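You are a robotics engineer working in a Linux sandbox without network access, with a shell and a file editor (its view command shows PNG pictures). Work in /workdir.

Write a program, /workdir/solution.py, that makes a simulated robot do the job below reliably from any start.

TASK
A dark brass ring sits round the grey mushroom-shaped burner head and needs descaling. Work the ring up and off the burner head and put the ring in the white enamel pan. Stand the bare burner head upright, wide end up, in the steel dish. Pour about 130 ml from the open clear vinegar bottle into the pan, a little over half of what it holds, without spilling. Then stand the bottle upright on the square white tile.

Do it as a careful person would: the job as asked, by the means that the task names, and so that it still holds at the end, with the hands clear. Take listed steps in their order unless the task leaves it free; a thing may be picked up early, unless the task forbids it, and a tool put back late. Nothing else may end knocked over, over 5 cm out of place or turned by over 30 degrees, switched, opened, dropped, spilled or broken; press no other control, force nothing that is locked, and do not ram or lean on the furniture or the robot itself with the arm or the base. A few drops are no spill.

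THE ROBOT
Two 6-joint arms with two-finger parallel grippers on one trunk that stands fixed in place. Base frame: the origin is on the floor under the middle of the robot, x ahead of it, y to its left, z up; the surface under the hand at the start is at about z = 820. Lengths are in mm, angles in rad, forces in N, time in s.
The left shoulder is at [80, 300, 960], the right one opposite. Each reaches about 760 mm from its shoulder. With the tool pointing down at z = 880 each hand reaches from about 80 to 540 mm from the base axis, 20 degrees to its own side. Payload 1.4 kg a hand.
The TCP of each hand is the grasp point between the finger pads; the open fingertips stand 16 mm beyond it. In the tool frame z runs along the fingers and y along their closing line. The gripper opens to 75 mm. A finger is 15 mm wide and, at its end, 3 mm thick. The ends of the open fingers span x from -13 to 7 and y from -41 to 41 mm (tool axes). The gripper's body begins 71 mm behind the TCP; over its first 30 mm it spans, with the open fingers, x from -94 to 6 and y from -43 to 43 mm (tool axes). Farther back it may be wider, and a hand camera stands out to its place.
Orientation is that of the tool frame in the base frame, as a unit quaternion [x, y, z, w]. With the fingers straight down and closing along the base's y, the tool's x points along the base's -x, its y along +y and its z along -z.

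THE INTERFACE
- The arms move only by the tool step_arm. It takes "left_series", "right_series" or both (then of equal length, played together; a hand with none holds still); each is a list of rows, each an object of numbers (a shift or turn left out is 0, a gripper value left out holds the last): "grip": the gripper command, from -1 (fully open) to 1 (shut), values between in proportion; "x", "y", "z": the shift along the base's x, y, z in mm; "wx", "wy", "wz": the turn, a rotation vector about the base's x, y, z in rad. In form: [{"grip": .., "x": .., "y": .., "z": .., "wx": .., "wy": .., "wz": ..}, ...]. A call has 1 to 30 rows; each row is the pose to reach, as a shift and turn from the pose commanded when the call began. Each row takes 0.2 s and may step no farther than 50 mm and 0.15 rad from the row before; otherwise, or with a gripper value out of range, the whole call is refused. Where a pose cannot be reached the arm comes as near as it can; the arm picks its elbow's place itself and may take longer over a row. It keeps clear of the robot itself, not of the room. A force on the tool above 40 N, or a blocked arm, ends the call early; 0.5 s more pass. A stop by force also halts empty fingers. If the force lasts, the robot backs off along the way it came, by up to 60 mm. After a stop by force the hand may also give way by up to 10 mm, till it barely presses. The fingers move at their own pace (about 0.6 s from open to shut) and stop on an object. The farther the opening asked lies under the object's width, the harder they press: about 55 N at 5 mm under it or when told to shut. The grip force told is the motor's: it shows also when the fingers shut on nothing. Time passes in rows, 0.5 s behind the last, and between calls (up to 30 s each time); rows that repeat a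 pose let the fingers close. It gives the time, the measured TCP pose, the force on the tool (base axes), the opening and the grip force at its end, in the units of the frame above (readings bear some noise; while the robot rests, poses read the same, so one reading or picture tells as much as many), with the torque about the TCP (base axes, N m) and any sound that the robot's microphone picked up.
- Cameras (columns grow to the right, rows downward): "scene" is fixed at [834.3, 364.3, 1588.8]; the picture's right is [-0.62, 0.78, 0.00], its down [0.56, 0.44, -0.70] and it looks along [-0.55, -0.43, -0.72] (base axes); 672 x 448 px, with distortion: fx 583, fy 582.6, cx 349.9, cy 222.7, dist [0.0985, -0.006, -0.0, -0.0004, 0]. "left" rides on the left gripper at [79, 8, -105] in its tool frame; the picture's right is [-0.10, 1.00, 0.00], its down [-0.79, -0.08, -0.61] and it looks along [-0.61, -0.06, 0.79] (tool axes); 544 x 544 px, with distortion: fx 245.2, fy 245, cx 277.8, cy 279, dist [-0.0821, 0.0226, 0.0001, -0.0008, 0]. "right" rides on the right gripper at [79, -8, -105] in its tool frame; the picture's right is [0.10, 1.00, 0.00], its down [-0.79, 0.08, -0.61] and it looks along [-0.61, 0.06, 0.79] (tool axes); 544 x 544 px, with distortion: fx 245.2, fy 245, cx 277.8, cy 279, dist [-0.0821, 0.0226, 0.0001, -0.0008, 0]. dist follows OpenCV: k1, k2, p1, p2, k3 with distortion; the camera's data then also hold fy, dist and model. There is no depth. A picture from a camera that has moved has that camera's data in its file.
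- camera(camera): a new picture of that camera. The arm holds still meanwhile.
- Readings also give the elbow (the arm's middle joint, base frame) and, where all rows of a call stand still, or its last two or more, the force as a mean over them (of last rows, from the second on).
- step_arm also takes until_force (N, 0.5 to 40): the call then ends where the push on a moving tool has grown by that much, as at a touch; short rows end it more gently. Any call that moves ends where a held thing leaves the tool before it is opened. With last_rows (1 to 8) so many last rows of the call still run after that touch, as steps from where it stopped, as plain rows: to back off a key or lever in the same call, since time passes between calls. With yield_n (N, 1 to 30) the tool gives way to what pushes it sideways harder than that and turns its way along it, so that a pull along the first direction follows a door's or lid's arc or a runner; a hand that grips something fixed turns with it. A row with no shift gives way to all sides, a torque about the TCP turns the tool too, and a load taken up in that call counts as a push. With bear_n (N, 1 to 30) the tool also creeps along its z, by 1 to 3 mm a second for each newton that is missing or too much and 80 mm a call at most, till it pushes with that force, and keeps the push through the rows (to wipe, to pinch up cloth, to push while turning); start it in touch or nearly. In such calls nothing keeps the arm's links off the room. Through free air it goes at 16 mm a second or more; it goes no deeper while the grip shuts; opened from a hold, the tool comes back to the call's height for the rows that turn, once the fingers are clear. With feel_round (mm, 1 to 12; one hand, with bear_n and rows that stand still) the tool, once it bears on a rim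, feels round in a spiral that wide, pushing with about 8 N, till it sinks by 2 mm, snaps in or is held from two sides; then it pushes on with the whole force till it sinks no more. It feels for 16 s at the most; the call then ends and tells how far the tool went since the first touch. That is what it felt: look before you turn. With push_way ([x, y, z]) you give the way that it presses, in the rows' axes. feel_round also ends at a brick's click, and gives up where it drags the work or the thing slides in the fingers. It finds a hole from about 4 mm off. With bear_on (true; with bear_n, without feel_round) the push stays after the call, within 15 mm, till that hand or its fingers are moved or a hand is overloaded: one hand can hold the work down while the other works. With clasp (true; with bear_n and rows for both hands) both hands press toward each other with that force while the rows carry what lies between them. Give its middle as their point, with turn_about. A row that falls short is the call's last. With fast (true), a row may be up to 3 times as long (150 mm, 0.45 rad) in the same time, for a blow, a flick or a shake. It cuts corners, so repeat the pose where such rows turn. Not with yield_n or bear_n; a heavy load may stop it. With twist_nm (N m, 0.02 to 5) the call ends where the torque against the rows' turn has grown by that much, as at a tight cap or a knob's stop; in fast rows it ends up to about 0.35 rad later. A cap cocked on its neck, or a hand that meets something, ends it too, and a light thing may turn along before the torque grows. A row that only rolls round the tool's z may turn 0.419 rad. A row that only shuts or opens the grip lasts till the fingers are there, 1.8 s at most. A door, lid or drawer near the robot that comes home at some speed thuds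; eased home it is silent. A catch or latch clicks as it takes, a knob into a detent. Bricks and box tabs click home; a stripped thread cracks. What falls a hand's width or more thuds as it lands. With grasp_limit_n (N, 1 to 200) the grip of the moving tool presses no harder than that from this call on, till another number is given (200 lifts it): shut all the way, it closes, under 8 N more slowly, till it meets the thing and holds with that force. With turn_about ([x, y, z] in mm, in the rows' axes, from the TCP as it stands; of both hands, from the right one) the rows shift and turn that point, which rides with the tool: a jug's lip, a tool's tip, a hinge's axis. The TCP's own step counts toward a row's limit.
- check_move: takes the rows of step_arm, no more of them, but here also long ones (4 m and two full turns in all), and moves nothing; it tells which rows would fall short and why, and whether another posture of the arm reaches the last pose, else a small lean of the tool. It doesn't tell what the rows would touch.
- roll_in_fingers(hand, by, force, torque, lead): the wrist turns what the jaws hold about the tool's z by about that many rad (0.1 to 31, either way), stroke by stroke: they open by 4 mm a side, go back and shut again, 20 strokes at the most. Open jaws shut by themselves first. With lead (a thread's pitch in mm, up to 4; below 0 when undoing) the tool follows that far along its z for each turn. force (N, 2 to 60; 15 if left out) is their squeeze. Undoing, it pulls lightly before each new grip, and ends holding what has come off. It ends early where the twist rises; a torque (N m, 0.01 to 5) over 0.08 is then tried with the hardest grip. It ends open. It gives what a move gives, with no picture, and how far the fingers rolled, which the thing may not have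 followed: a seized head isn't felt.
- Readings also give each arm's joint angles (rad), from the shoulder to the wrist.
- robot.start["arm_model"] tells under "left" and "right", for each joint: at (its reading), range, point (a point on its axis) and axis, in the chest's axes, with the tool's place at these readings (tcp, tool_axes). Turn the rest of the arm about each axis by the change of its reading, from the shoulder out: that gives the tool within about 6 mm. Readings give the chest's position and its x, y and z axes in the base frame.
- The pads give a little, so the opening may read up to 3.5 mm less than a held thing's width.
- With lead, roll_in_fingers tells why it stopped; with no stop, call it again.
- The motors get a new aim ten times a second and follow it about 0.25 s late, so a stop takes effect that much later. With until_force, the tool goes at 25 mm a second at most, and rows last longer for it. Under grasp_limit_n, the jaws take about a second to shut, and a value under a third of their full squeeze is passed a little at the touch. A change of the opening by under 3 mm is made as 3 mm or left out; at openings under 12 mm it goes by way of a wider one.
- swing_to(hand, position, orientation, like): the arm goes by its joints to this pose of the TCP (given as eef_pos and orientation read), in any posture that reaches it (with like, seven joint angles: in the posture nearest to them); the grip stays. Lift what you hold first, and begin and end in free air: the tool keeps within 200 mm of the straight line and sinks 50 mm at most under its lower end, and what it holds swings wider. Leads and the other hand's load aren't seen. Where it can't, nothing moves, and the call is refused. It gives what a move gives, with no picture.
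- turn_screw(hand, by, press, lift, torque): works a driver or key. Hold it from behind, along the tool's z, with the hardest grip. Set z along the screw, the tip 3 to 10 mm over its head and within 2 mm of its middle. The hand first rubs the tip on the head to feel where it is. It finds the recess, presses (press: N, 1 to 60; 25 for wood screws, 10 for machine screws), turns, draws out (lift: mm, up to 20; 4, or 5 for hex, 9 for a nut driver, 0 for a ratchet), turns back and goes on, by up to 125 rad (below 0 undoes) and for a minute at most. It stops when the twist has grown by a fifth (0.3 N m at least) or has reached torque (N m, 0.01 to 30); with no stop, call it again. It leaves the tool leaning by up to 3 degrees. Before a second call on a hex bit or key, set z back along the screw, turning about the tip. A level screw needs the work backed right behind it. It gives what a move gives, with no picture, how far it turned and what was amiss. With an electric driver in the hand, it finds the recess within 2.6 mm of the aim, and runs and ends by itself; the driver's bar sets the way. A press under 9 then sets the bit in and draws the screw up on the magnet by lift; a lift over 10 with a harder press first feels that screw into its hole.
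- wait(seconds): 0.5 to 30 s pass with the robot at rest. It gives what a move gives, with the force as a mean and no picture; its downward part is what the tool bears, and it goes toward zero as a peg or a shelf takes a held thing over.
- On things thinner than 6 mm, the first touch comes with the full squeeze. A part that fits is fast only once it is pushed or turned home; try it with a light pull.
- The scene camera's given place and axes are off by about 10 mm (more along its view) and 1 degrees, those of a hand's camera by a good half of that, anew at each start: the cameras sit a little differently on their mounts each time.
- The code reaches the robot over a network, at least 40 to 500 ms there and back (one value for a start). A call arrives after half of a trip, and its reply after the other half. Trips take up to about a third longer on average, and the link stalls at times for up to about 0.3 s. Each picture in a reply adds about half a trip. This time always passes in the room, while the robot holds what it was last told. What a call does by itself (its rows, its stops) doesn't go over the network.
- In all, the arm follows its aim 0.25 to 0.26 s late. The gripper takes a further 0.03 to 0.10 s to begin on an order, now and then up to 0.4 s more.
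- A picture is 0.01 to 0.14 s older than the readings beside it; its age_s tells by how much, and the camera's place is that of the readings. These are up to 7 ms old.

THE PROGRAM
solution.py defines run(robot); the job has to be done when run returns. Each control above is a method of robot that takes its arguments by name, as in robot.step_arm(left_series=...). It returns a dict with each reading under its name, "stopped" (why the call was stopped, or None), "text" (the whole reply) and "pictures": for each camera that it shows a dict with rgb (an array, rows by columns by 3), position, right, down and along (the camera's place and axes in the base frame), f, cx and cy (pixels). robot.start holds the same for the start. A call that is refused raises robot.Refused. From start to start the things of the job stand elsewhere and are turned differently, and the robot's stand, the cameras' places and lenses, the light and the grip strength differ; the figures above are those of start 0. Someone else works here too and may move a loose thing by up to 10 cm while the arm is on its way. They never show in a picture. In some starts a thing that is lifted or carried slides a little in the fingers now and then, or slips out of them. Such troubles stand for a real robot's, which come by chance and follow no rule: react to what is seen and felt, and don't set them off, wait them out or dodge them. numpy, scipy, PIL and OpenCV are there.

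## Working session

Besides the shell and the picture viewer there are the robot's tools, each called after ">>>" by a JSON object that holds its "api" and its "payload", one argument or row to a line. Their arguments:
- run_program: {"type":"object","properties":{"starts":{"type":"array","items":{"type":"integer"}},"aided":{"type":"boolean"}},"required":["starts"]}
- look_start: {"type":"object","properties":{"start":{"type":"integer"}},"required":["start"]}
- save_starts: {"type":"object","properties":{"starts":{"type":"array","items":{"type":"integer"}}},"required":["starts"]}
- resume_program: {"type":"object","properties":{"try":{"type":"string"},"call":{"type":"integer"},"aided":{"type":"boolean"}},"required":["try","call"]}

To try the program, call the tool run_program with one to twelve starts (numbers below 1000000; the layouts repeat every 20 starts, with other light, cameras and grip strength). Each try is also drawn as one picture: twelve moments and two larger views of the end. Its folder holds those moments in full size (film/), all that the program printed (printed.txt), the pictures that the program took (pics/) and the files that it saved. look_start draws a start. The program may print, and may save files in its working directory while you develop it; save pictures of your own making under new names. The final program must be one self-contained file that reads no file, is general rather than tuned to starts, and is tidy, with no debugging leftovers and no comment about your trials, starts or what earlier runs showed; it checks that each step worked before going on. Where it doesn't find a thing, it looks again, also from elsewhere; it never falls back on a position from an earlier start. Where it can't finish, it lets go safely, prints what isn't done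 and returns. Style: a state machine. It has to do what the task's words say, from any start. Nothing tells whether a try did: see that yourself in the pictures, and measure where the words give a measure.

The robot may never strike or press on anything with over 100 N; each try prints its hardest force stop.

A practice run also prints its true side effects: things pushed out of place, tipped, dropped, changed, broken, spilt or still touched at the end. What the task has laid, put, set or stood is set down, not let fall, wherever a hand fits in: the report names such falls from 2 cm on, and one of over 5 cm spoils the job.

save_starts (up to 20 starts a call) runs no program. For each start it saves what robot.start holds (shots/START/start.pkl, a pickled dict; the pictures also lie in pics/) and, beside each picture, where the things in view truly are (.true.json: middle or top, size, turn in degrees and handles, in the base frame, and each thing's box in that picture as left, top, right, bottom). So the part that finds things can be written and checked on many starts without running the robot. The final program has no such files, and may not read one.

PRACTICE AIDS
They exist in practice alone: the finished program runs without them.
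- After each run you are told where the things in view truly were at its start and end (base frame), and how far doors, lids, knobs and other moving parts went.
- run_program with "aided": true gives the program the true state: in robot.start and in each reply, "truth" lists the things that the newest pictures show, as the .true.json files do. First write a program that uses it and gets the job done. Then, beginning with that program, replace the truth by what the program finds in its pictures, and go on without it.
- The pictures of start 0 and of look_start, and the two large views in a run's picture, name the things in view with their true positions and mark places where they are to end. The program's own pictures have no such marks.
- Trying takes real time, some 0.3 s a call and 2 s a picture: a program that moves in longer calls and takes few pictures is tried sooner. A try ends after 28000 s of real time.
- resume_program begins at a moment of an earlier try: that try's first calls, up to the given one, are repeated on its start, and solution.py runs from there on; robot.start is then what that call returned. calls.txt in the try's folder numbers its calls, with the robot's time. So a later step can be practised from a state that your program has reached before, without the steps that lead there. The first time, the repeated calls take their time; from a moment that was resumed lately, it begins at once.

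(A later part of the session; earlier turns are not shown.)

```bash
cd /workdir; cat p1_vision.py
```

```text
"""Ring into the pan, burner head into the dish, vinegar into the pan, bottle onto the tile.

The things are found by fitting their outlines to the pictures. The same fits keep track of how
far each hand truly lies from its readings. The job itself is a state machine (class Job).
Lengths are in mm, angles in rad, all in the base frame unless said otherwise.
"""
import collections
import copy
import functools
import heapq
import itertools

import cv2
import numpy as np
from scipy.ndimage import gaussian_filter1d
from scipy.spatial.distance import cdist
from scipy.spatial.transform import Rotation

TABLE = 820.0
UP = np.array([0.0, 0.0, 1.0])
BENCH = ((300.0, 790.0), (-440.0, 330.0))       # where things are looked for: x range, y range

# Round things: convex parts, each a profile of (radius, height over the foot).
PROFILES = {
    "pan": [[(74.0, 4.0), (82.0, 55.0)]],
    "dish": [[(60.0, 0.0), (75.0, 42.0)]],
    "ring": [[(34.0, 0.0), (34.0, 35.3)]],
    "head": [[(20.0, 0.0), (20.0, 4.5)], [(8.0, 4.5), (8.0, 36.5)], [(24.0, 36.5), (24.0, 46.5)]],
    "bottle": [[(27.0, 1.0), (30.8, 5.0), (30.8, 115.0), (12.4, 152.0), (12.4, 175.0)]],
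}
TILE_HALF = 45.0
RADIUS = {"pan": 82.0, "dish": 75.0, "ring": 34.0, "head": 24.0, "bottle": 31.0, "tile": 55.0}
HEIGHT = {"pan": 55.0, "dish": 42.0, "ring": 35.0, "head": 50.0, "bottle": 175.0, "tile": 6.0}
FLOOR = {"pan": 4.0, "dish": 14.0, "tile": 6.0}  # height at which other things stand on these
# How high a standing thing is by the distance from its axis, the rims made a little thicker.
TOPS = {"pan": ((74, 78, 84, 85), (4, 55, 55, 0)), "dish": ((60, 71, 77, 78), (14, 42, 42, 0)),
        "head": ((10, 24, 25), (50, 46, 0)), "ring": ((29, 30, 36, 37), (0, 35, 35, 0)),
        "bottle": ((30, 31), (175, 0)), "tile": ((45, 46), (6, 0))}
ON_SIDE = {"ring": 90.0, "head": 84.0}          # degrees of tilt at which these lie
FALLEN = {"ring": (22.0, 45.0, 68.0, 90.0), "head": (20.0, 38.0, 60.0, 84.0, 110.0, 145.0, 180.0)}

# What marks an outline: inside brighter, inside yellower, inside greener, inside olive, any edge.
CUES = {"pan": (1, 0, 0, 0, 0), "tile": (1, 0, 0, 0, 0), "ring": (0, 1, 0, 0, 0),
        "dish": (0, 0, 0, 0, 1), "head": (0, 0, 0, 0.6, 0.4), "bottle": (0, 0, 0.4, 0, 0.6),
        "finger": (-1, 0, 0, 0, 0)}

# Outline of a finger as its hand's camera sees it (tool frame, y from the pad's face).
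FINGER = np.array([(5.6, 27.8, -58.6), (5.6, 7.6, -9.2), (5.7, 2.9, 15.6), (5.7, 0.5, 18.4),
                   (-7.3, -0.2, 15.3), (-49.3, 2.0, -32.5)])


def turn(vector):
    return Rotation.from_rotvec(vector).as_matrix()


def turn_vector(matrix):
    return Rotation.from_matrix(matrix).as_rotvec()


def unit(v):
    return v / np.maximum(np.linalg.norm(v, axis=-1, keepdims=True), 1e-9)


def heading(angle):
    """Level unit vector(s) at this angle from the x axis."""
    return np.stack([np.cos(angle), np.sin(angle), np.zeros_like(angle)], -1)


def flat_distance(a, b):
    return np.linalg.norm((np.asarray(a) - b)[..., :2], axis=-1)


def bearing_of(v):
    return np.arctan2(v[1], v[0])


def jacobian(function, x, step=0.01):
    """Value and forward-difference Jacobian of a function."""
    value = function(x)
    return value, np.stack([(function(x + d) - value) / step for d in step * np.eye(len(x))], -1)


# ---------------------------------------------------------------------------------- shapes

class Thing:
    """A thing of the job: the middle of its foot (p) and its axes (R)."""

    def __init__(self, name, p, R=None):
        self.name = name
        self.p = np.array(p, float)
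        self.R = np.eye(3) if R is None else R

    def to_base(self, local):
        return local @ self.R.T + self.p

    def to_local(self, points):
        return (points - self.p) @ self.R

    def moved(self, p, R):
        """The same thing, seen from a frame in which the present one lies at this pose."""
        return Thing(self.name, R @ self.p + p, R @ self.R)

    def shifted(self, shift):
        return Thing(self.name, self.p + shift, self.R)

    def middle(self):
        return self.to_base(HEIGHT[self.name] / 2 * UP)

    def tilt(self):
        """Angle of the thing's axis from the upright, in degrees."""
        return np.degrees(np.arccos(np.clip(self.R[2, 2], -1, 1)))

    def stands(self):
        return self.tilt() < 8 and self.p[2] < TABLE + 20

    def outline(self, eye, step):
        """Local points, tangents and outward directions of the edges that face the eye."""
        eye = self.to_local(eye)
        if self.name == "tile":
            pieces = self._tile_edges(step)
        else:
            pieces = [piece for profile in PROFILES[self.name]
                      for piece in self._round_edges(profile, eye, step)]
        return [np.vstack(column) for column in zip(*pieces)]

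    @staticmethod
    def _tile_edges(step):
        along = np.arange(4 - TILE_HALF, TILE_HALF - 3, step)[:, None]
        ones = np.ones_like(along)
        for out in heading(np.arange(4) * np.pi / 2):
            tangent = np.cross(UP, out)
            yield TILE_HALF * out + along * tangent + HEIGHT["tile"] * UP, ones * tangent, ones * out

    def _round_edges(self, profile, eye, step):
        distance, bearing = max(np.hypot(eye[0], eye[1]), 1.0), bearing_of(eye)
        is_stem = profile[0][0] < 10
        # A face shows where the cosine of the angle from the bearing is over its limit.
        limits = [-np.inf if eye[2] < profile[0][1] else np.inf]
        for (r0, z0), (r1, z1) in zip(profile, profile[1:]):
            limit = (r0 + (r1 - r0) / (z1 - z0) * (eye[2] - z0)) / distance
            limits.append(limit)
            count = int((z1 - z0) / step)
            if abs(limit) < 1 and count and self.name != "dish":
                share = (np.arange(count)[:, None] + 0.5) / count
                for out in heading(bearing + np.array([1, -1]) * np.arccos(limit)):
                    low, high = out * r0 + z0 * UP, out * r1 + z1 * UP
                    yield (low + share * (high - low), np.tile(unit(high - low), (count, 1)),
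                           np.tile(out, (count, 1)))
        limits.append(-np.inf if eye[2] > profile[-1][1] else np.inf)
        middle = (profile[0][1] + profile[-1][1]) / 2
        for k, (r, z) in enumerate(profile):
            is_top = k == len(profile) - 1
            if is_stem or (self.name == "dish" and not is_top) or (r < 15 and not is_top):
                continue
            angles = np.arange(0, 2 * np.pi, step / r)
            below, above = (np.cos(angles - bearing) > limits[k + j] for j in (0, 1))
            rim_shows = is_top and self.name in ("pan", "dish", "head")
            shown = below | above if rim_shows else below ^ above
            out = heading(angles[shown])
            points, tangents = out * r + z * UP, np.cross(UP, out)
            across = unit(np.cross(tangents, eye - points))
            across *= np.sign((across * (points - middle * UP)).sum(1))[:, None]
            yield points, tangents, np.where((below ^ above)[shown, None], across, out)

    def hides(self, points, eye, margin):
        """Which of the points this thing hides from the eye."""
        hidden = np.zeros(len(points), bool)
        start = self.to_local(points)
        way = self.to_local(eye) - start
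        rise = np.where(abs(way[:, 2]) < 1e-6, 1e-6, way[:, 2])
        nearest = -(start * way)[:, :2].sum(1) / np.maximum((way[:, :2] ** 2).sum(1), 1e-9)
        for profile in PROFILES.get(self.name, ()):
            r, z = np.array(profile).T
            at_foot, at_top = (z[0] - start[:, 2]) / rise, (z[-1] - start[:, 2]) / rise
            first = np.maximum(np.minimum(at_foot, at_top), 0)
            last = np.minimum(np.maximum(at_foot, at_top), 1)
            closest = start + way * np.clip(nearest, first, last)[:, None]
            hit = (first < last) & (flat_distance(closest, 0)
                                    < np.interp(closest[:, 2], z, r) + margin)
            if self.name in FLOOR:
                leaves = flat_distance(start + way * at_top[:, None], 0)
                by_wall = (start[:, 2] < z[-1]) & ((at_top < 0) | (leaves > r[-1] - 2 - margin))
                hit = np.where(flat_distance(start, 0) < r[-1] - 4, by_wall, hit)
            hidden |= hit
        return hidden

    def distance(self, points):
        """Distance of points from the thing's material, below 0 within it."""
        local = self.to_local(points)
        r, z = flat_distance(local, 0), local[..., 2]
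        if self.name in ("pan", "dish"):
            wall_r, wall_z = np.array(PROFILES[self.name][0]).T
            aside = abs(r - np.interp(z, wall_z, wall_r) + 1) - 1
            aside = np.where(r < wall_r[0], np.minimum(aside, z - FLOOR[self.name]), aside)
        elif self.name == "bottle":
            aside = r - np.interp(z, (115, 152), (31, 13))
        else:
            aside = r - RADIUS[self.name]
        beyond = np.maximum(z - HEIGHT[self.name], -z)
        return np.where((aside > 0) & (beyond > 0), np.hypot(aside, beyond),
                        np.maximum(aside, beyond))


class Fingers(Thing):
    """The two fingers of a hand, in its tool frame."""

    def __init__(self, width):
        super().__init__("finger", np.zeros(3))
        self.width = width

    def outline(self, eye, step):
        pieces = []
        for side in (1, -1):
            corners = (FINGER + [0, self.width / 2, 0]) * [1, side, 1]
            for a, b in zip(corners, corners[1:]):
                count = max(1, int(np.linalg.norm(b - a) / (2 * step)))
                points = a + (np.arange(count)[:, None] + 0.5) / count * (b - a)
                pieces.append((points, np.tile(unit(b - a), (count, 1)),
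                               side * unit(np.cross(b - a, eye - points))))
        return [np.vstack(column) for column in zip(*pieces)]


def floor_under(name, points, others):
    """The points, raised or lowered to the surface on which this thing would rest there."""
    z = np.full(np.shape(points)[:-1], TABLE)
    for other in others:
        if other.name in FLOOR and name not in FLOOR:
            z[flat_distance(points, other.p) < 0.8 * RADIUS[other.name]] = TABLE + FLOOR[other.name]
    return np.concatenate([points[..., :2], z[..., None]], -1)


def laid(name, spot, tilt=0.0, yaw=0.0):
    """The thing at rest with its middle over a spot, its top leaning toward yaw by tilt degrees."""
    angle = np.radians(tilt)
    R = turn(yaw * UP) @ turn((0.0, angle, 0.0))
    lowest = min(z * np.cos(angle) - r * np.sin(angle) for r, z in np.vstack(PROFILES[name])) if tilt else 0
    return Thing(name, spot - HEIGHT[name] / 2 * np.sin(angle) * heading(yaw) - lowest * UP, R)


def dropped(thing, shifts, others):
    """The level shifts of a thing on the table, raised so that it rests on the low things."""
    around = heading(np.arange(36) * np.pi / 18)
    rims = np.vstack([r * around + z * UP for r, z in np.vstack(PROFILES[thing.name])])
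    points, rise = thing.to_base(rims) + shifts[:, None], np.zeros(len(shifts))
    for other in others:
        if other.stands() and flat_distance(other.p, thing.p) < 170:
            top = other.p[2] + np.interp(flat_distance(points, other.p), *TOPS[other.name])
            rise = np.maximum(rise, (top - points[..., 2]).max(1))
    return (shifts + rise[:, None] * UP)[rise < 60]


def attitudes(name, fallen):
    """The pairs of tilt and yaw that a search tries."""
    if name == "tile":
        return [(0.0, yaw) for yaw in np.radians(np.arange(0, 90, 7.5))]
    return [(tilt, yaw) for tilt in (0.0, *(FALLEN[name] if fallen else ())) for yaw in
            np.linspace(0, 2 * np.pi, 1 + int(17.5 * np.sin(np.radians(tilt))), endpoint=False)]


# -------------------------------------------------------------------------------- pictures

class View:
    """A picture with its camera's place (p) and axes (R: right, down, along)."""

    def __init__(self, camera, picture):
        self.camera = camera
        self.p = np.array(picture["position"], float)
        self.R = Rotation.from_matrix(
            np.c_[picture["right"], picture["down"], picture["along"]]).as_matrix()
        self.focal = np.array([picture["f"], picture.get("fy", picture["f"])])
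        self.centre = np.array([picture["cx"], picture["cy"]])
        self.dist = np.array(picture.get("dist", np.zeros(5)), float)
        self.image = cv2.GaussianBlur(np.asarray(picture["rgb"], np.float32) / 255, (0, 0), 0.7)
        self.free = np.zeros(self.image.shape[:2], np.uint8)     # pixels that show the room
        self.free[4:-4, 4:-4] = 1
        self.placed = None      # the camera's pose as a function of its error state
        self.blockers = []      # things in the hands, which may hide others
        self._maps = {}

    def pixels(self, seen):
        """Pixels of points given in the camera's axes."""
        depth = np.maximum(seen[..., 2], 1.0)
        x, y = np.clip(seen[..., 0] / depth, -2, 2), np.clip(seen[..., 1] / depth, -2, 2)
        k1, k2, p1, p2, k3 = self.dist
        r2 = x * x + y * y
        gain = 1 + r2 * (k1 + r2 * (k2 + r2 * k3))
        return np.stack([x * gain + 2 * p1 * x * y + p2 * (r2 + 2 * x * x),
                         y * gain + 2 * p2 * x * y + p1 * (r2 + 2 * y * y)],
                        -1) * self.focal + self.centre

    def project(self, points):
        return self.pixels((points - self.p) @ self.R)

    def blank_out(self, points, margin):
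        """Marks the pixels within the hull of these points as showing nothing of use."""
        points = points[(points - self.p) @ self.R[:, 2] > 20]
        if len(points) < 3:
            return
        hull = cv2.convexHull(np.rint(self.project(points)).astype(np.int32))
        cv2.fillConvexPoly(self.free, hull, 0)
        cv2.polylines(self.free, [hull], True, 0, 2 * margin)

    @staticmethod
    def nearest(image, uv):
        rows = np.clip(np.rint(uv[..., 1]), 0, image.shape[0] - 1).astype(int)
        columns = np.clip(np.rint(uv[..., 0]), 0, image.shape[1] - 1).astype(int)
        return image[rows, columns]

    def sample(self, uv):
        """Colours at a two-dimensional array of pixels."""
        uv = uv.astype(np.float32)
        return cv2.remap(self.image, uv[..., 0], uv[..., 1], cv2.INTER_LINEAR,
                         borderMode=cv2.BORDER_REPLICATE)

    def edge_maps(self, blur):
        """Direction fields of the edges, two channels for each of the CUES."""
        if not self._maps:
            red, green, blue = np.log(self.image + 0.08).transpose(2, 0, 1)
            olive = cv2.GaussianBlur(1.5 * green - 0.5 * red - blue, (0, 0), 1.2)
            olive = np.interp(olive - np.median(olive), (-0.02, 0.12, 0.3), (0.0, 0.14, 0.0))
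            fields = []
            for channel, smooth, faint in (((red + green + blue) / 3, 0.6, 0.06),
                                           ((red + green) / 2 - blue, 1.0, 0.04),
                                           (green - red, 1.5, 0.01),
                                           (olive.astype(np.float32), 1.0, 0.004)):
                channel = cv2.GaussianBlur(channel, (0, 0), smooth)
                slope = (cv2.Sobel(channel, cv2.CV_32F, 1, 0)
                         + 1j * cv2.Sobel(channel, cv2.CV_32F, 0, 1)) / 8
                fields.append(-slope / np.hypot(abs(slope), faint))
                if len(fields) == 1:
                    any_edge = slope ** 2 / (abs(slope) ** 2 + 0.018 ** 2)
            parts = [part * self.free for f in fields + [any_edge] for part in (f.real, f.imag)]
            self._maps[0] = np.dstack(parts).astype(np.float32)
        if blur not in self._maps:
            self._maps[blur] = cv2.GaussianBlur(self._maps[0], (0, 0), blur)
        return self._maps[blur]

    @staticmethod
    def cue_weights(name, normals):
        *signed, edge = CUES[name]
        x, y = normals.T
        return np.c_[np.kron(signed, normals), edge * (x * x - y * y), edge * 2 * x * y].astype(np.float32)

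    def agreement(self, uv, weights, blur):
        """How well edges lie under these pixels, from about 0 to 1, for each pixel."""
        return np.einsum("...nk,nk->...n", self.nearest(self.edge_maps(blur), uv), weights)

    def edges(self, thing, others=(), spacing=4.0, framed=True):
        """Local points and pixel normals of the visible outline, and the share of it they are."""
        step = np.clip(spacing * np.linalg.norm(thing.p - self.p) / self.focal[0], 1.5, 12.0)
        local, tangents, outward = thing.outline(self.p, step)
        points = thing.to_base(local)
        uv = self.project(points)
        normals = unit(self.project(thing.to_base(local + 0.3 * tangents)) - uv) @ [[0, -1], [1, 0]]
        out = self.project(thing.to_base(local + 0.3 * outward)) - uv
        normals *= np.where((normals * out).sum(1) < 0, -1, 1)[:, None]
        shown = self.nearest(self.free, uv) > 0 if framed else np.ones(len(uv), bool)
        if thing.name == "head":
            shown &= ~thing.hides(thing.to_base(local + 1.5 * outward), self.p, 0.0)
        for other in [*others, *self.blockers]:
            if other.name != thing.name:
                shown &= ~other.hides(points, self.p, 2.0)
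        return local[shown], normals[shown], shown.mean()

    def support(self, thing, others=()):
        """Agreement of the picture with the thing's visible outline, and the visible share."""
        local, normals, share = self.edges(thing, others)
        if len(local) < 8:
            return 0.0, 0.0
        uv = self.project(thing.to_base(local))
        return self.agreement(uv, self.cue_weights(thing.name, normals), 1.0).mean(), share

    def scan(self, thing, shifts, others):
        """For each shift of a thing: the agreement of its outline, and the share that shows."""
        local, normals, _ = self.edges(thing, (), 6.0, framed=False)
        if len(local) < 8:
            return np.zeros((2, len(shifts)))
        points = thing.to_base(local) + shifts[:, None]
        uv = self.project(points)
        free = self.nearest(self.free, uv) > 0
        for other in others:
            free[free] = ~other.hides(points[free], self.p, 2.0)
        agreement = self.agreement(uv, self.cue_weights(thing.name, normals), 2.0)
        return (agreement * free).mean(1), free.mean(1)

    def match(self, name, uv, normals, reach):
        """The best edge within reach of each pixel along its normal: its distance and a weight."""
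        offsets = np.arange(-reach - 3, reach + 3.01, 0.5)
        line = uv[:, None] + offsets[:, None] * normals[:, None]
        aside = (normals @ [[0, 1], [-1, 0]])[:, None]
        colour = sum(self.sample(line + k * aside) for k in (-1.5, 0, 1.5)) / 3

        def slope(values):
            return 2 * gaussian_filter1d(values, 1.4, axis=1, order=1)

        change, level = slope(colour), colour.mean((1, 2))[:, None] + 0.1
        if name == "ring":
            strength = -0.7 * slope((colour[..., :2].mean(2) - colour[..., 2])
                                    / (colour.mean(2) + 0.08))
        elif CUES[name][0]:
            strength = -CUES[name][0] * change.mean(2) / level
        else:
            strength = np.sqrt((change ** 2).mean(2)
                               + 9 * (change[..., 1] - change[..., 0]) ** 2) / level
        peaks = ((strength >= np.roll(strength, 1, 1)) & (strength > np.roll(strength, -1, 1))
                 & (abs(offsets) <= reach) & (strength > 0))
        merit = np.where(peaks, np.sqrt(abs(strength)) * np.exp(-0.5 * (offsets / reach) ** 2), -1)
        best, rows = np.clip(merit.argmax(1), 1, len(offsets) - 2), np.arange(len(uv))
        before, top, after = (strength[rows, best + k] for k in (-1, 0, 1))
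        fine = 0.25 * np.clip((before - after) / np.minimum(before - 2 * top + after, -1e-9), -1, 1)
        weight = np.where(peaks[rows, best], top ** 2 / (top ** 2 + 0.025 ** 2), 0.0)
        return offsets[best] + fine, weight


def fit(view, model, mean, covariance, others=()):
    """Lays outlines on a picture's edges, starting from a Gaussian belief about a state.

    model(state) gives the camera's pose and a list of things; the others only hide parts.
    Leaves the view at its fitted pose and returns the new mean and covariance.
    """
    root = np.linalg.cholesky(covariance)
    z, information = np.zeros(len(mean)), np.eye(len(mean))

    def outlines(spacing):
        (view.p, view.R), things = model(mean + root @ z)
        local, normals, _ = zip(*(view.edges(t, [*things, *others], spacing) for t in things))

        def pixels(state):
            (p, R), moved = model(mean + root @ state)
            return view.pixels((np.vstack([t.to_base(a) for t, a in zip(moved, local)]) - p) @ R)

        uv, slopes = jacobian(pixels, z)
        names = np.repeat([t.name for t in things], [len(a) for a in local])
        return names, uv, np.vstack(normals), slopes

    for reach in (None, 5.0, 3.0, 2.5):
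        names, uv, normals, slopes = outlines(4.0 if reach else 6.0)
        if len(uv) < 10:
            break
        J = np.einsum("nk,nks->ns", normals, slopes)
        if reach is None:
            weights = np.vstack([view.cue_weights(name, normals[names == name])
                                 for name in dict.fromkeys(names)])
            ways = np.linalg.svd(J, full_matrices=False)[2][:8].T
            z = ways @ best_mixture(view, uv, slopes @ ways, weights)
            continue
        gaps, weights = np.zeros(len(uv)), np.zeros(len(uv))
        for name in set(names):
            own = names == name
            gaps[own], weights[own] = view.match(name, uv[own], normals[own], reach)
        change = np.zeros(len(z))
        for _ in range(5):
            weighted = J.T * weights / (1 + ((J @ change - gaps) / (0.25 * reach)) ** 2)
            information = np.eye(len(z)) + weighted @ J
            change = np.linalg.solve(information, weighted @ gaps - z)
        z = z + change
    view.p, view.R = model(mean + root @ z)[0]
    return mean + root @ z, root @ np.linalg.solve(information, root.T)


def best_mixture(view, uv, ways, weights):
    """Searches the mixture of some unit-normal ways of shifting pixels that lays them on edges."""
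    random = np.random.default_rng(0)

    def merit(tries, blur):
        shifted = uv + np.tensordot(tries, ways, (1, 2))
        return view.agreement(shifted, weights, blur).mean(1) * np.exp(-0.012 * (tries ** 2).sum(1))

    tries = 1.2 * random.normal(size=(2500, ways.shape[2]))
    tries[0] = 0
    for blur, spread in ((4.0, 0.35), (4.0, 0.2), (2.0, 0.15), (2.0, 0.08), (1.0, 0.05)):
        tries = np.repeat(tries[np.argsort(-merit(tries, blur))[:16]], 25, 0)
        tries += spread * random.normal(size=tries.shape) * (np.arange(400) % 25 > 0)[:, None]
    return tries[merit(tries, 1.0).argmax()]


def fit_free(view, thing, spread, others=()):
    """The thing as it fits the picture best, free to tilt and shift by about (rad, mm)."""
    camera, pivot = (view.p, view.R), thing.middle()

    def model(x):
        Q = turn(x[:3])
        return camera, [thing.moved(pivot - Q @ pivot + x[3:], Q)]

    return model(fit(view, model, np.zeros(6), np.diag(np.repeat(spread, 3) ** 2), others)[0])[1][0]


def search(views, name, area, others, fallen=False):
    """The likeliest poses of a thing within ((x0, x1), (y0, y1))."""
    others = [other for other in others if other.name != name]
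    cell = np.array([(x, y, 0.0) for x, y in itertools.product(np.arange(-26, 28, 4), repeat=2)])

    def standing_room(centre):
        spots = floor_under(name, centre + cell, others)
        for other in others:
            if {name, other.name} != {"ring", "head"}:
                room = 0.85 * (RADIUS[name] + RADIUS[other.name])
                spots = spots[(flat_distance(spots, other.p) > room)
                              | (abs(spots[:, 2] - other.p[2]) > 1)]
        return spots - centre

    def candidates(centre, tried):
        covers = [[other for other in others
                   if other.hides(centre[None], view.p, 40 + HEIGHT[name])[0]] for view in views]
        for attitude in tried:
            thing = laid(name, centre, *attitude)
            shifts = dropped(thing, cell, others) if fallen else standing_room(centre)
            if len(shifts):
                total, shown = np.sum([view.scan(thing, shifts, cover)
                                       for view, cover in zip(views, covers)], 0)
                merit = total / (shown + 0.35)
                yield merit.max(), thing.shifted(shifts[merit.argmax()])

    centres = [np.array([x, y, TABLE]) for x, y in itertools.product(
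        *(np.arange(low + 28, high + 28, 56.0) for low, high in area))]
    tried = attitudes(name, fallen)
    if fallen:
        centres = heapq.nlargest(8, centres, lambda centre: max(
            (merit for merit, _ in candidates(centre, tried[::6])), default=0.0))
    found = (pair for centre in centres for pair in candidates(centre, tried))
    return [thing for _, thing in heapq.nlargest(5 if fallen else 1, found, lambda pair: pair[0])]
```

```bash
cd /workdir; cat p2_hand.py p3_world.py
```

```text
# ----------------------------------------------------------------------------------- hands

STICTION = np.radians([0.19, 0.39, 0.37, 0.31, 0.28, 0.23])     # lead that gets a joint moving
STIFFNESS = np.array([80e3, 80e3, 80e3, 10e3, 10e3, 10e3])      # N mm per rad
WEIGHT = {"ring": 0.6, "head": 1.0, "bottle": 2.5}              # N
OPEN = 75.0
SQUEEZE = 80.0          # N; under a limit the fingers close gently
FINGER_EDGES = [[(6, 2, 17), (6, 8, -9), (6, 28, -58), (6, 28, -71)], [(6, 0, 17), (6, 0, -71)],
                [(-7, 2, 16), (-85, 26, -62), (-85, 0, -71)]]
BODY = np.array(list(itertools.product((-94, -60, -27, 6), (-43, -14, 14, 43), (-71, -101))), float)
LINK_RADIUS = 45.0
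SPARE = np.array([0.03, 0.03, 0.13, 0.03, 0.12, 0.03])          # range that plans leave unused


class Trouble(Exception):
    """A step did not go as planned."""


def spaced(corners, step):
    """Points along a chain of lines, no farther apart than the step."""
    corners = np.array(corners, float)
    return np.vstack([np.linspace(a, b, 1 + int(np.ceil(np.linalg.norm(b - a) / step)))
                      for a, b in zip(corners, corners[1:])])


def tool_axes(bearing, pitch):
    """Fingers pointing at this bearing and this far under the level, the camera below them."""
    along = np.cos(pitch) * heading(bearing) - np.sin(pitch) * UP
    across = heading(bearing + np.pi / 2)
    return np.c_[np.cross(across, along), across, along]


def between(start, goal, share):
    (p0, R0), (p1, R1) = start, goal
    return p0 + share * (p1 - p0), turn(share * turn_vector(R1 @ R0.T)) @ R0


def angle_about(axis, a, b):
    """The turn about an axis that takes a toward b."""
    return np.arctan2(np.linalg.det([axis, a, b]), a @ b - (a @ axis) * (b @ axis))


def gap(start, goal):
    """Distance and angle between two poses."""
    return np.linalg.norm(goal[0] - start[0]), np.linalg.norm(turn_vector(goal[1] @ start[1].T))


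def span(start, goal):
    """The length of a move, a turn counting as the way of a point 250 mm out."""
    shift, angle = gap(start, goal)
    return max(shift, 250 * angle)


class Arm:
    """The kinematics of one arm."""

    def __init__(self, model, chest):
        self.used = [k for k, axis in enumerate(model["axis"]) if np.linalg.norm(axis) > 0.5]
        self.rest, self.range, points, axes = (np.array(model[key], float)[self.used]
                                               for key in ("at", "range", "point", "axis"))
        self.points, self.axes = points + chest, unit(axes)
        upper, fore = np.diff(self.points[1:4], axis=0)
        self.bend = angle_about(self.axes[2], upper, fore)
        self.range[2, 0] = self.rest[2] - self.bend + 0.12      # keeps the elbow bent
        self.range[4] += (0.1, -0.1)                            # and the wrist's axes apart
        self.tool = (np.array(model["tcp"]) + chest,
                     Rotation.from_matrix(np.transpose(model["tool_axes"])).as_matrix())

    def chain(self, q):
        """The tool's pose and a point and the axis of each joint."""
        R, shift = np.eye(3), np.zeros(3)
        points, axes = np.empty((6, 3)), np.empty((6, 3))
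        for k, Q in enumerate(turn(self.axes * (q - self.rest)[:, None])):
            points[k], axes[k] = R @ self.points[k] + shift, R @ self.axes[k]
            R = R @ Q
            shift = points[k] - R @ self.points[k]
        return R @ self.tool[0] + shift, R @ self.tool[1], points, axes

    def pose(self, q):
        return self.chain(q)[:2]

    def solve(self, pose):
        """The joint angles for this pose, or None if it is out of reach."""
        base, shoulder, elbow, wrist, fifth, sixth = self.points
        upright, across, _, _, yaw, roll = self.axes
        centre = sixth + (fifth - sixth) @ roll * roll
        Q = pose[1] @ self.tool[1].T
        wanted = pose[0] + Q @ (centre - self.tool[0]) - base
        swing = angle_about(upright, centre - base, wanted)
        wanted, Q = turn(-swing * upright) @ wanted + base, turn(-swing * upright) @ Q
        pitch = angle_about(across, roll, Q @ roll)
        Q = turn(-pitch * across) @ Q
        swivel = angle_about(yaw, roll, Q @ roll)
        twist = angle_about(roll, across, turn(-swivel * yaw) @ Q @ across)
        upper, fore = elbow - shoulder, wrist - elbow
        chord = wanted - turn(pitch * across) @ (centre - wrist) - shoulder
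        a, b, c = np.linalg.norm([upper, fore, chord], axis=1)
        bend = np.arccos(np.clip((c * c - a * a - b * b) / (2 * a * b), -1, 1)) - self.bend
        lift = angle_about(across, upper + turn(bend * across) @ fore, chord)
        q = self.rest + (swing, lift, bend, pitch - lift - bend, swivel, twist)
        q = (q - self.range[:, 0]) % (2 * np.pi) + self.range[:, 0]
        return q if np.all(q < self.range[:, 1]) else None

    def sag(self, q, weight):
        """How far the joints give way under a weight in the hand."""
        p, _, points, axes = self.chain(q)
        return -weight * np.cross(axes, p - points)[:, 2] / STIFFNESS


class Hand:
    """One arm with its gripper. Its poses are the true ones, as far as the cameras tell."""

    def __init__(self, robot, side, on_reply):
        self.robot, self.side, self.on_reply = robot, side, on_reply
        self.sign = 1.0 if side == "left" else -1.0
        self.arm = Arm(robot.start["arm_model"][side], np.array(robot.start["chest position"]))
        self.base = self.arm.points[0] * [1, 1, 0]
        self.error = np.zeros(9)    # true minus read: six joint angles and a shift
        self.mount = None           # the camera's pose in the tool frame
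        self.held = None            # the thing in the fingers, in the tool frame
        self.weight = 0.0           # the load that the commands allow for
        self.read(robot.start)
        self.aim = self.q           # joint angles of the commanded pose
        self.lean = np.zeros(6)     # side of its friction band that each joint was pushed to

    def read(self, reply):
        self.q = np.array(reply[self.side + "_joint angles"], float)[self.arm.used]
        self.width = reply[self.side + "_grip_width"]

    def pose_at(self, q, error):
        p, R = self.arm.pose(q + error[:6])
        return p + error[6:], R

    def pose(self):
        return self.pose_at(self.q, self.error)

    def joints(self, pose):
        """The readings at which the tool truly has this pose, or None."""
        q = self.arm.solve((pose[0] - self.error[6:], pose[1]))
        return None if q is None else q - self.error[:6]

    def reaches(self, pose):
        """Whether the tool can have this pose with some range to spare."""
        q, (low, high) = self.joints(pose), self.arm.range.T
        return q is not None and np.all((q > low + SPARE) & (q < high - SPARE))

    def bearing(self, point):
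        return bearing_of(point - self.base)

    def station(self, radius, inward, z, pitch, swivel=0.0):
        """A pose given about the arm's own base, with angles in degrees toward the middle."""
        bearing, swivel = -self.sign * np.radians([inward, swivel])
        return (self.base + radius * heading(bearing) + z * UP,
                tool_axes(bearing + swivel, np.radians(pitch)))

    def finger_points(self, width):
        points = np.vstack([spaced(edge, 6.0) for edge in FINGER_EDGES]) + [0, width / 2, 0]
        return [points, points * [1, -1, 1]]

    def balls(self, width, held):
        """Centres in the tool frame and radii of balls that stand for the hand and its load."""
        camera = np.array([82.0, 8 * self.sign, -111.0])
        between_tips = spaced([(0, -width / 2, 16), (0, width / 2, 16)], 6.0)
        groups = [(np.vstack([*self.finger_points(width), between_tips, BODY]), 0.0),
                  (camera[None], 20.0),
                  (spaced([(10, 0, -125), camera], 20.0), 10.0),
                  (spaced([(-44, 0, -110), (-44, 0, -190)], 27.0), 40.0)]
        if held:
            radius, rim = RADIUS[held.name], heading(np.arange(12) * np.pi / 6)
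            circles = [(radius, 0), (radius, HEIGHT[held.name])] if held.name != "bottle" else [
                (radius, 0), (radius, 40), (radius, 80), (radius, 115), (13, 152), (13, 175)]
            groups.append((held.to_base(np.vstack([r * rim + z * UP for r, z in circles])), 0.0))
        return (np.vstack([points for points, _ in groups]),
                np.concatenate([np.full(len(points), radius) for points, radius in groups]))

    def link_points(self, q):
        return spaced(self.arm.chain(q)[2][1:5], 40.0)

    def follow(self, poses, weight=None, trimmed=False):
        """Moves through the poses, one a row, leading each joint by its friction and load.

        A trimmed move also keeps whatever further lead the joints have at its start.
        """
        weight = self.weight if weight is None else weight
        q, lean, aims = self.q, self.lean, [self.aim]
        bias = trimmed * (self.aim - q - STICTION * lean + self.arm.sag(q, self.weight))
        for k, pose in enumerate(poses):
            before, q = q, self.joints(pose)
            if q is None:
                raise Trouble(f"the {self.side} hand cannot reach its aim")
            lean = np.where(abs(q - before) > 0.001, np.sign(q - before), lean)
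            load = np.interp(k + 1, (0, min(4, len(poses))), (self.weight, weight))
            aim = q + STICTION * lean - self.arm.sag(q, load) + bias
            shift, angle = gap(self.arm.pose(aims[-1]), self.arm.pose(aim))
            aims.extend(np.linspace(aims[-1], aim, 2 + int(max(shift / 42, angle / 0.12)))[1:])
        self.lean, self.weight = lean, weight
        for first in range(1, len(aims), 30):
            p0, R0 = self.arm.pose(self.aim)
            self.send([dict(zip(("x", "y", "z", "wx", "wy", "wz"),
                                map(float, np.r_[p - p0, turn_vector(R @ R0.T)])))
                       for p, R in map(self.arm.pose, aims[first:first + 30])])
            self.aim = aims[first:first + 30][-1]

    def send(self, rows, **options):
        try:
            reply = self.robot.step_arm(**{self.side + "_series": rows}, **options)
        except self.robot.Refused as refusal:
            raise Trouble(f"a move was refused: {refusal}") from refusal
        self.on_reply(reply)
        if reply["stopped"]:
            # The command is now where the arm stopped, and a load has drawn the arm below that.
            sag = self.arm.sag(self.q, self.weight if self.width > 10 else 0.0)
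            self.lean = np.clip(sag / STICTION, -1, 1)
            self.aim = self.q + STICTION * self.lean - sag
            raise Trouble(reply["stopped"])

    def glide(self, waypoints, speed=120.0, weight=None):
        """Moves in straight lines, easing in and out of each waypoint."""
        poses, start = [], self.pose()
        for goal in waypoints:
            count = 2 + int(span(start, goal) / (0.2 * speed))
            shares = (1 - np.cos(np.pi * np.arange(1, count + 1) / count)) / 2
            poses += [between(start, goal, share) for share in shares]
            start = goal
        self.follow(poses, weight)

    def settle(self, pose, tolerance=1.5):
        """Corrects what the soft joints have left of a move."""
        for _ in range(4):
            shift, angle = gap(self.pose(), pose)
            if max(shift, 120 * angle) < tolerance:
                return
            self.follow([between(self.pose(), pose, 0.6), pose], trimmed=True)

    def shut(self):
        self.send([{"grip": 1.0}] * 2, grasp_limit_n=SQUEEZE)

    def open(self, width):
        self.held = None
        if abs(self.width - width) > 3:
            self.send([{"grip": 1 - 2 * width / OPEN}] * 2)


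# ----------------------------------------------------------------------------------- world

NAMES = ("pan", "ring", "head", "tile", "dish", "bottle")
SLOTS = {"left": slice(0, 9), "right": slice(9, 18), "scene": slice(18, 24),
         **{name: slice(24 + 6 * k, 30 + 6 * k) for k, name in enumerate(NAMES)}}
HAND_SPREAD = np.r_[np.radians([0.7, 0.5, 0.5, 1.5, 1.5, 1.5]), 2.0, 2.0, 3.0]
HAND_DRIFT = np.r_[np.radians([0.03, 0.05, 0.05, 0.15, 0.15, 0.15]), 0.6, 0.6, 0.6]
SCENE_SPREAD = np.r_[np.radians([1.0, 1.0, 1.0]), 12.0, 12.0, 12.0]
THING_DRIFT = np.array([0.6, 0.6, 0.0, 0.0, 0.0, 0.005])
SURE = {"pan": 0.55, "ring": 0.52, "head": 0.42, "tile": 0.55, "dish": 0.4, "bottle": 0.25}
REFUTED = 0.8           # share of SURE under which a known thing is doubted
CUBE = np.array(list(itertools.product((-1.0, 1.0), repeat=3)))


class World:
    """One Gaussian belief about the errors of hands and cameras and the places of the things."""

    def __init__(self, robot):
        self.robot = robot
        self.hands = {side: Hand(robot, side, self.read) for side in ("left", "right")}
        self.mean = np.zeros(24 + 6 * len(NAMES))
        self.covariance = np.diag(np.r_[HAND_SPREAD, HAND_SPREAD, SCENE_SPREAD,
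                                        np.ones(6 * len(NAMES))] ** 2)
        self.axes = {}          # of each thing that has been found; its state is a place and a turn
        self.ring_lifted = False
        self.doubted = set()    # things that are no longer seen where they were
        self.views = {}         # the last view of each camera
        self.mounts = {side: [] for side in self.hands}
        self.given_mount = {}
        for side in self.hands:
            view = View(side, robot.start["pictures"][side])
            R = Rotation.from_quat(robot.start[side + "_orientation"]).as_matrix()
            self.given_mount[side] = ((view.p - robot.start[side + "_eef_pos"]) @ R, R.T @ view.R)
            self.find_mount(view)

    def read(self, reply):
        for hand in self.hands.values():
            hand.read(reply)

    def other(self, hand):
        return self.hands["left" if hand.side == "right" else "right"]

    def thing(self, name, state=None):
        x = (self.mean if state is None else state)[SLOTS[name]]
        return Thing(name, x[:3], turn(x[3:]) @ self.axes[name])

    def things(self, state=None, doubted=True):
        return [self.thing(name, state) for name in self.axes if doubted or name not in self.doubted]

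    def knows(self, name):
        return name in self.axes and name not in self.doubted

    def put(self, thing, spread):
        slot = SLOTS[thing.name]
        loose = (0.01, 1e-4, 1e-4, 0.1) if thing.stands() else (5.0, 0.13, 0.13, 0.13)
        self.mean[slot] = *thing.p, 0, 0, 0
        self.covariance[slot, :] = self.covariance[:, slot] = 0
        self.covariance[slot, slot] = np.diag(np.square((spread, spread, *loose)))
        self.axes[thing.name] = thing.R
        self.doubted.discard(thing.name)

    def let_go(self, thing, spread):
        """Notes where a thing has left the fingers: it will stand there, or lie on its side."""
        spot = floor_under(thing.name, thing.middle(), self.things())
        tilt = ON_SIDE.get(thing.name, 0.0) if thing.tilt() > 45 else 0.0
        self.put(laid(thing.name, spot, tilt, bearing_of(thing.R[:, 2])), spread)

    def ringed(self):
        """Whether the ring sits round the head, which is then hard to make out."""
        if not (self.knows("ring") and self.ring_lifted):
            return self.knows("ring")
        ring = self.thing("ring")
        return ("head" in self.axes and ring.middle()[2] < TABLE + 45
                and flat_distance(self.thing("head").p, ring.middle()) < 20)

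    def take_up(self, name):
        """Strikes a thing that has been gripped; what stood within it may have been pushed."""
        if name == "ring" and self.ringed():
            self.let_go(Thing("head", self.thing("ring").middle()), 5.0)
        self.ring_lifted |= name == "ring"
        self.doubted.discard(name)
        del self.axes[name]

    def find_mount(self, view):
        """Tells from the outline of the fingers how a hand's camera truly sits."""
        hand, (p, R) = self.hands[view.camera], self.given_mount[view.camera]
        fingers = Fingers(hand.width)

        def model(x):
            return (p + x[3:], R @ turn(x[:3])), [fingers]

        spread = np.array([0.006, 0.006, 0.006, 5.0, 3.0, 5.0])
        self.mounts[hand.side].append(fit(view, model, np.zeros(6), np.diag(spread ** 2))[0])
        hand.mount = model(np.median(self.mounts[hand.side], 0))[0]

    def picture(self, camera):
        """A new view, with the robot's own parts blanked out."""
        picture = self.robot.camera(camera=camera)["pictures"][camera]
        view, slot = View(camera, picture), SLOTS[camera]
        if camera == "scene":
            p0, R0 = view.p, view.R
            view.placed = lambda x: (p0 + x[slot][3:], R0 @ turn(x[slot][:3]))
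        else:
            owner = self.hands[camera]
            if not owner.held and len(self.mounts[camera]) < 3:
                self.find_mount(View(camera, picture))
            q, mount = owner.q, owner.mount

            def placed(x):
                p, R = owner.pose_at(q, x[slot])
                return p + R @ mount[0], R @ mount[1]

            view.placed = placed
        view.p, view.R = view.placed(self.mean)
        for hand in self.hands.values():
            p, R = hand.pose()
            for part in (*hand.finger_points(hand.width), BODY):
                view.blank_out(part @ R.T + p, 4)
            if hand.side != camera:
                joints = np.vstack([hand.arm.chain(hand.q)[2][1:5], p + R @ (-44, 0, -120)])
                for ends in zip(joints, joints[1:]):
                    view.blank_out(np.vstack([end + 32 * CUBE for end in ends]), 4)
                view.blank_out(p + (hand.mount[0] + 18 * CUBE) @ R.T, 4)
            if hand.held:
                view.blockers.append(hand.held.moved(p, R))
        self.views[camera] = view
        return view

    def absorb(self, views):
        """The belief after these views; the stored one stays as it is."""
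        drift = np.r_[HAND_DRIFT, HAND_DRIFT, 0.02 * SCENE_SPREAD, np.tile(THING_DRIFT, len(NAMES))]
        mean, covariance = self.mean, self.covariance + np.diag(drift ** 2)
        if self.things(doubted=False):
            for view in views:
                mean, covariance = fit(view, lambda x: (view.placed(x), self.things(x, False)),
                                       mean, covariance)
        return mean, covariance

    def evidence(self, name, views, state):
        """Mean support for a thing, how many whole outlines of it show, and how many views agree."""
        things = self.things(state, False)
        marks = []
        for view in views:
            view.p, view.R = view.placed(state)
            marks.append(view.support(self.thing(name, state), things))
        support, share = np.array(marks).T
        agreeing = np.sum((share > 0.25) & (support > REFUTED * SURE[name]))
        return support @ share / max(share.sum(), 1e-6), share.sum(), agreeing

    def look(self, cameras, sought=NAMES):
        """Takes pictures, checks the known things in them and searches for missing ones."""
        self.views.clear()
        views = [self.picture(camera) for camera in cameras]
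        belief = self.absorb(views)
        evidence = {t.name: self.evidence(t.name, views, belief[0]) for t in self.things(None, False)}
        gone = {name for name, (support, seen, _) in evidence.items()
                if seen > 0.3 and support < REFUTED * SURE[name]}
        if self.ringed() and "ring" not in gone:
            gone.discard("head")
        if gone:
            self.doubted |= gone
            belief = self.absorb(views)
        in_hand = [hand.held.name for hand in self.hands.values() if hand.held]
        for name in sought:
            if not self.knows(name) and name not in in_hand:
                belief = self.seek(name, views, belief)
        self.mean, self.covariance = belief
        for side, hand in self.hands.items():
            hand.error = self.mean[SLOTS[side]].copy()
        for view in views:
            view.p, view.R = view.placed(self.mean)

    def seek(self, name, views, belief):
        """Searches near a thing's last place, then everywhere. Returns the belief after that."""
        if name == "head" and self.ringed():
            self.let_go(Thing("head", self.thing("ring", belief[0]).middle()), 5.0)
            return self.absorb(views)
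        areas, fallen = [BENCH], name in self.axes and name in FALLEN
        spread = 15.0 if len(self.axes) < 2 else 6.0
        if name in self.axes:
            areas.insert(0, [(c - 140, c + 140) for c in self.thing(name).p[:2]])
        for area in areas:
            for view in views:
                view.p, view.R = view.placed(belief[0])
            trials = []
            for found in search(views, name, area, self.things(belief[0], False), fallen):
                world = self.twin()
                world.put(found, spread)
                trial = world.absorb(views)
                support, seen, agreeing = world.evidence(name, views, trial[0])
                if seen > 0.25 * len(views) and support > SURE[name] + 0.03 and agreeing > fallen:
                    trials.append((support * seen / (seen + 0.35), found, trial))
            if trials:
                _, found, trial = max(trials, key=lambda entry: entry[0])
                self.put(found, spread)
                return trial
        return belief

    def twin(self):
        """A world with a belief of its own, to try a guess in."""
        world = copy.copy(self)
        world.mean, world.covariance, world.axes, world.doubted = copy.deepcopy(
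            (self.mean, self.covariance, self.axes, self.doubted))
        return world

    def glance(self, camera, name):
        """A view laid on the things that stand flat and firm, or None if this one is gone."""
        view = self.picture(camera)
        p, R = view.p, view.R
        marks = [thing for thing in self.things(doubted=False) if thing.name in FLOOR]
        fit(view, lambda x: ((p + x[3:], R @ turn(x[:3])), marks), np.zeros(6),
            np.diag(np.repeat((0.008, 3.0), 3) ** 2))
        return view if view.support(self.thing(name), marks)[0] > REFUTED * SURE[name] else None

    def check_hold(self, hand):
        """Measures in the hand's last view how the held thing lies in the fingers."""
        view, (p, R) = self.views[hand.side], hand.pose()
        thing = fit_free(view, hand.held.moved(p, R), (0.06, 4.0))
        if view.support(thing)[0] > SURE[thing.name]:
            hand.held = thing.moved(-p @ R, R.T)
```

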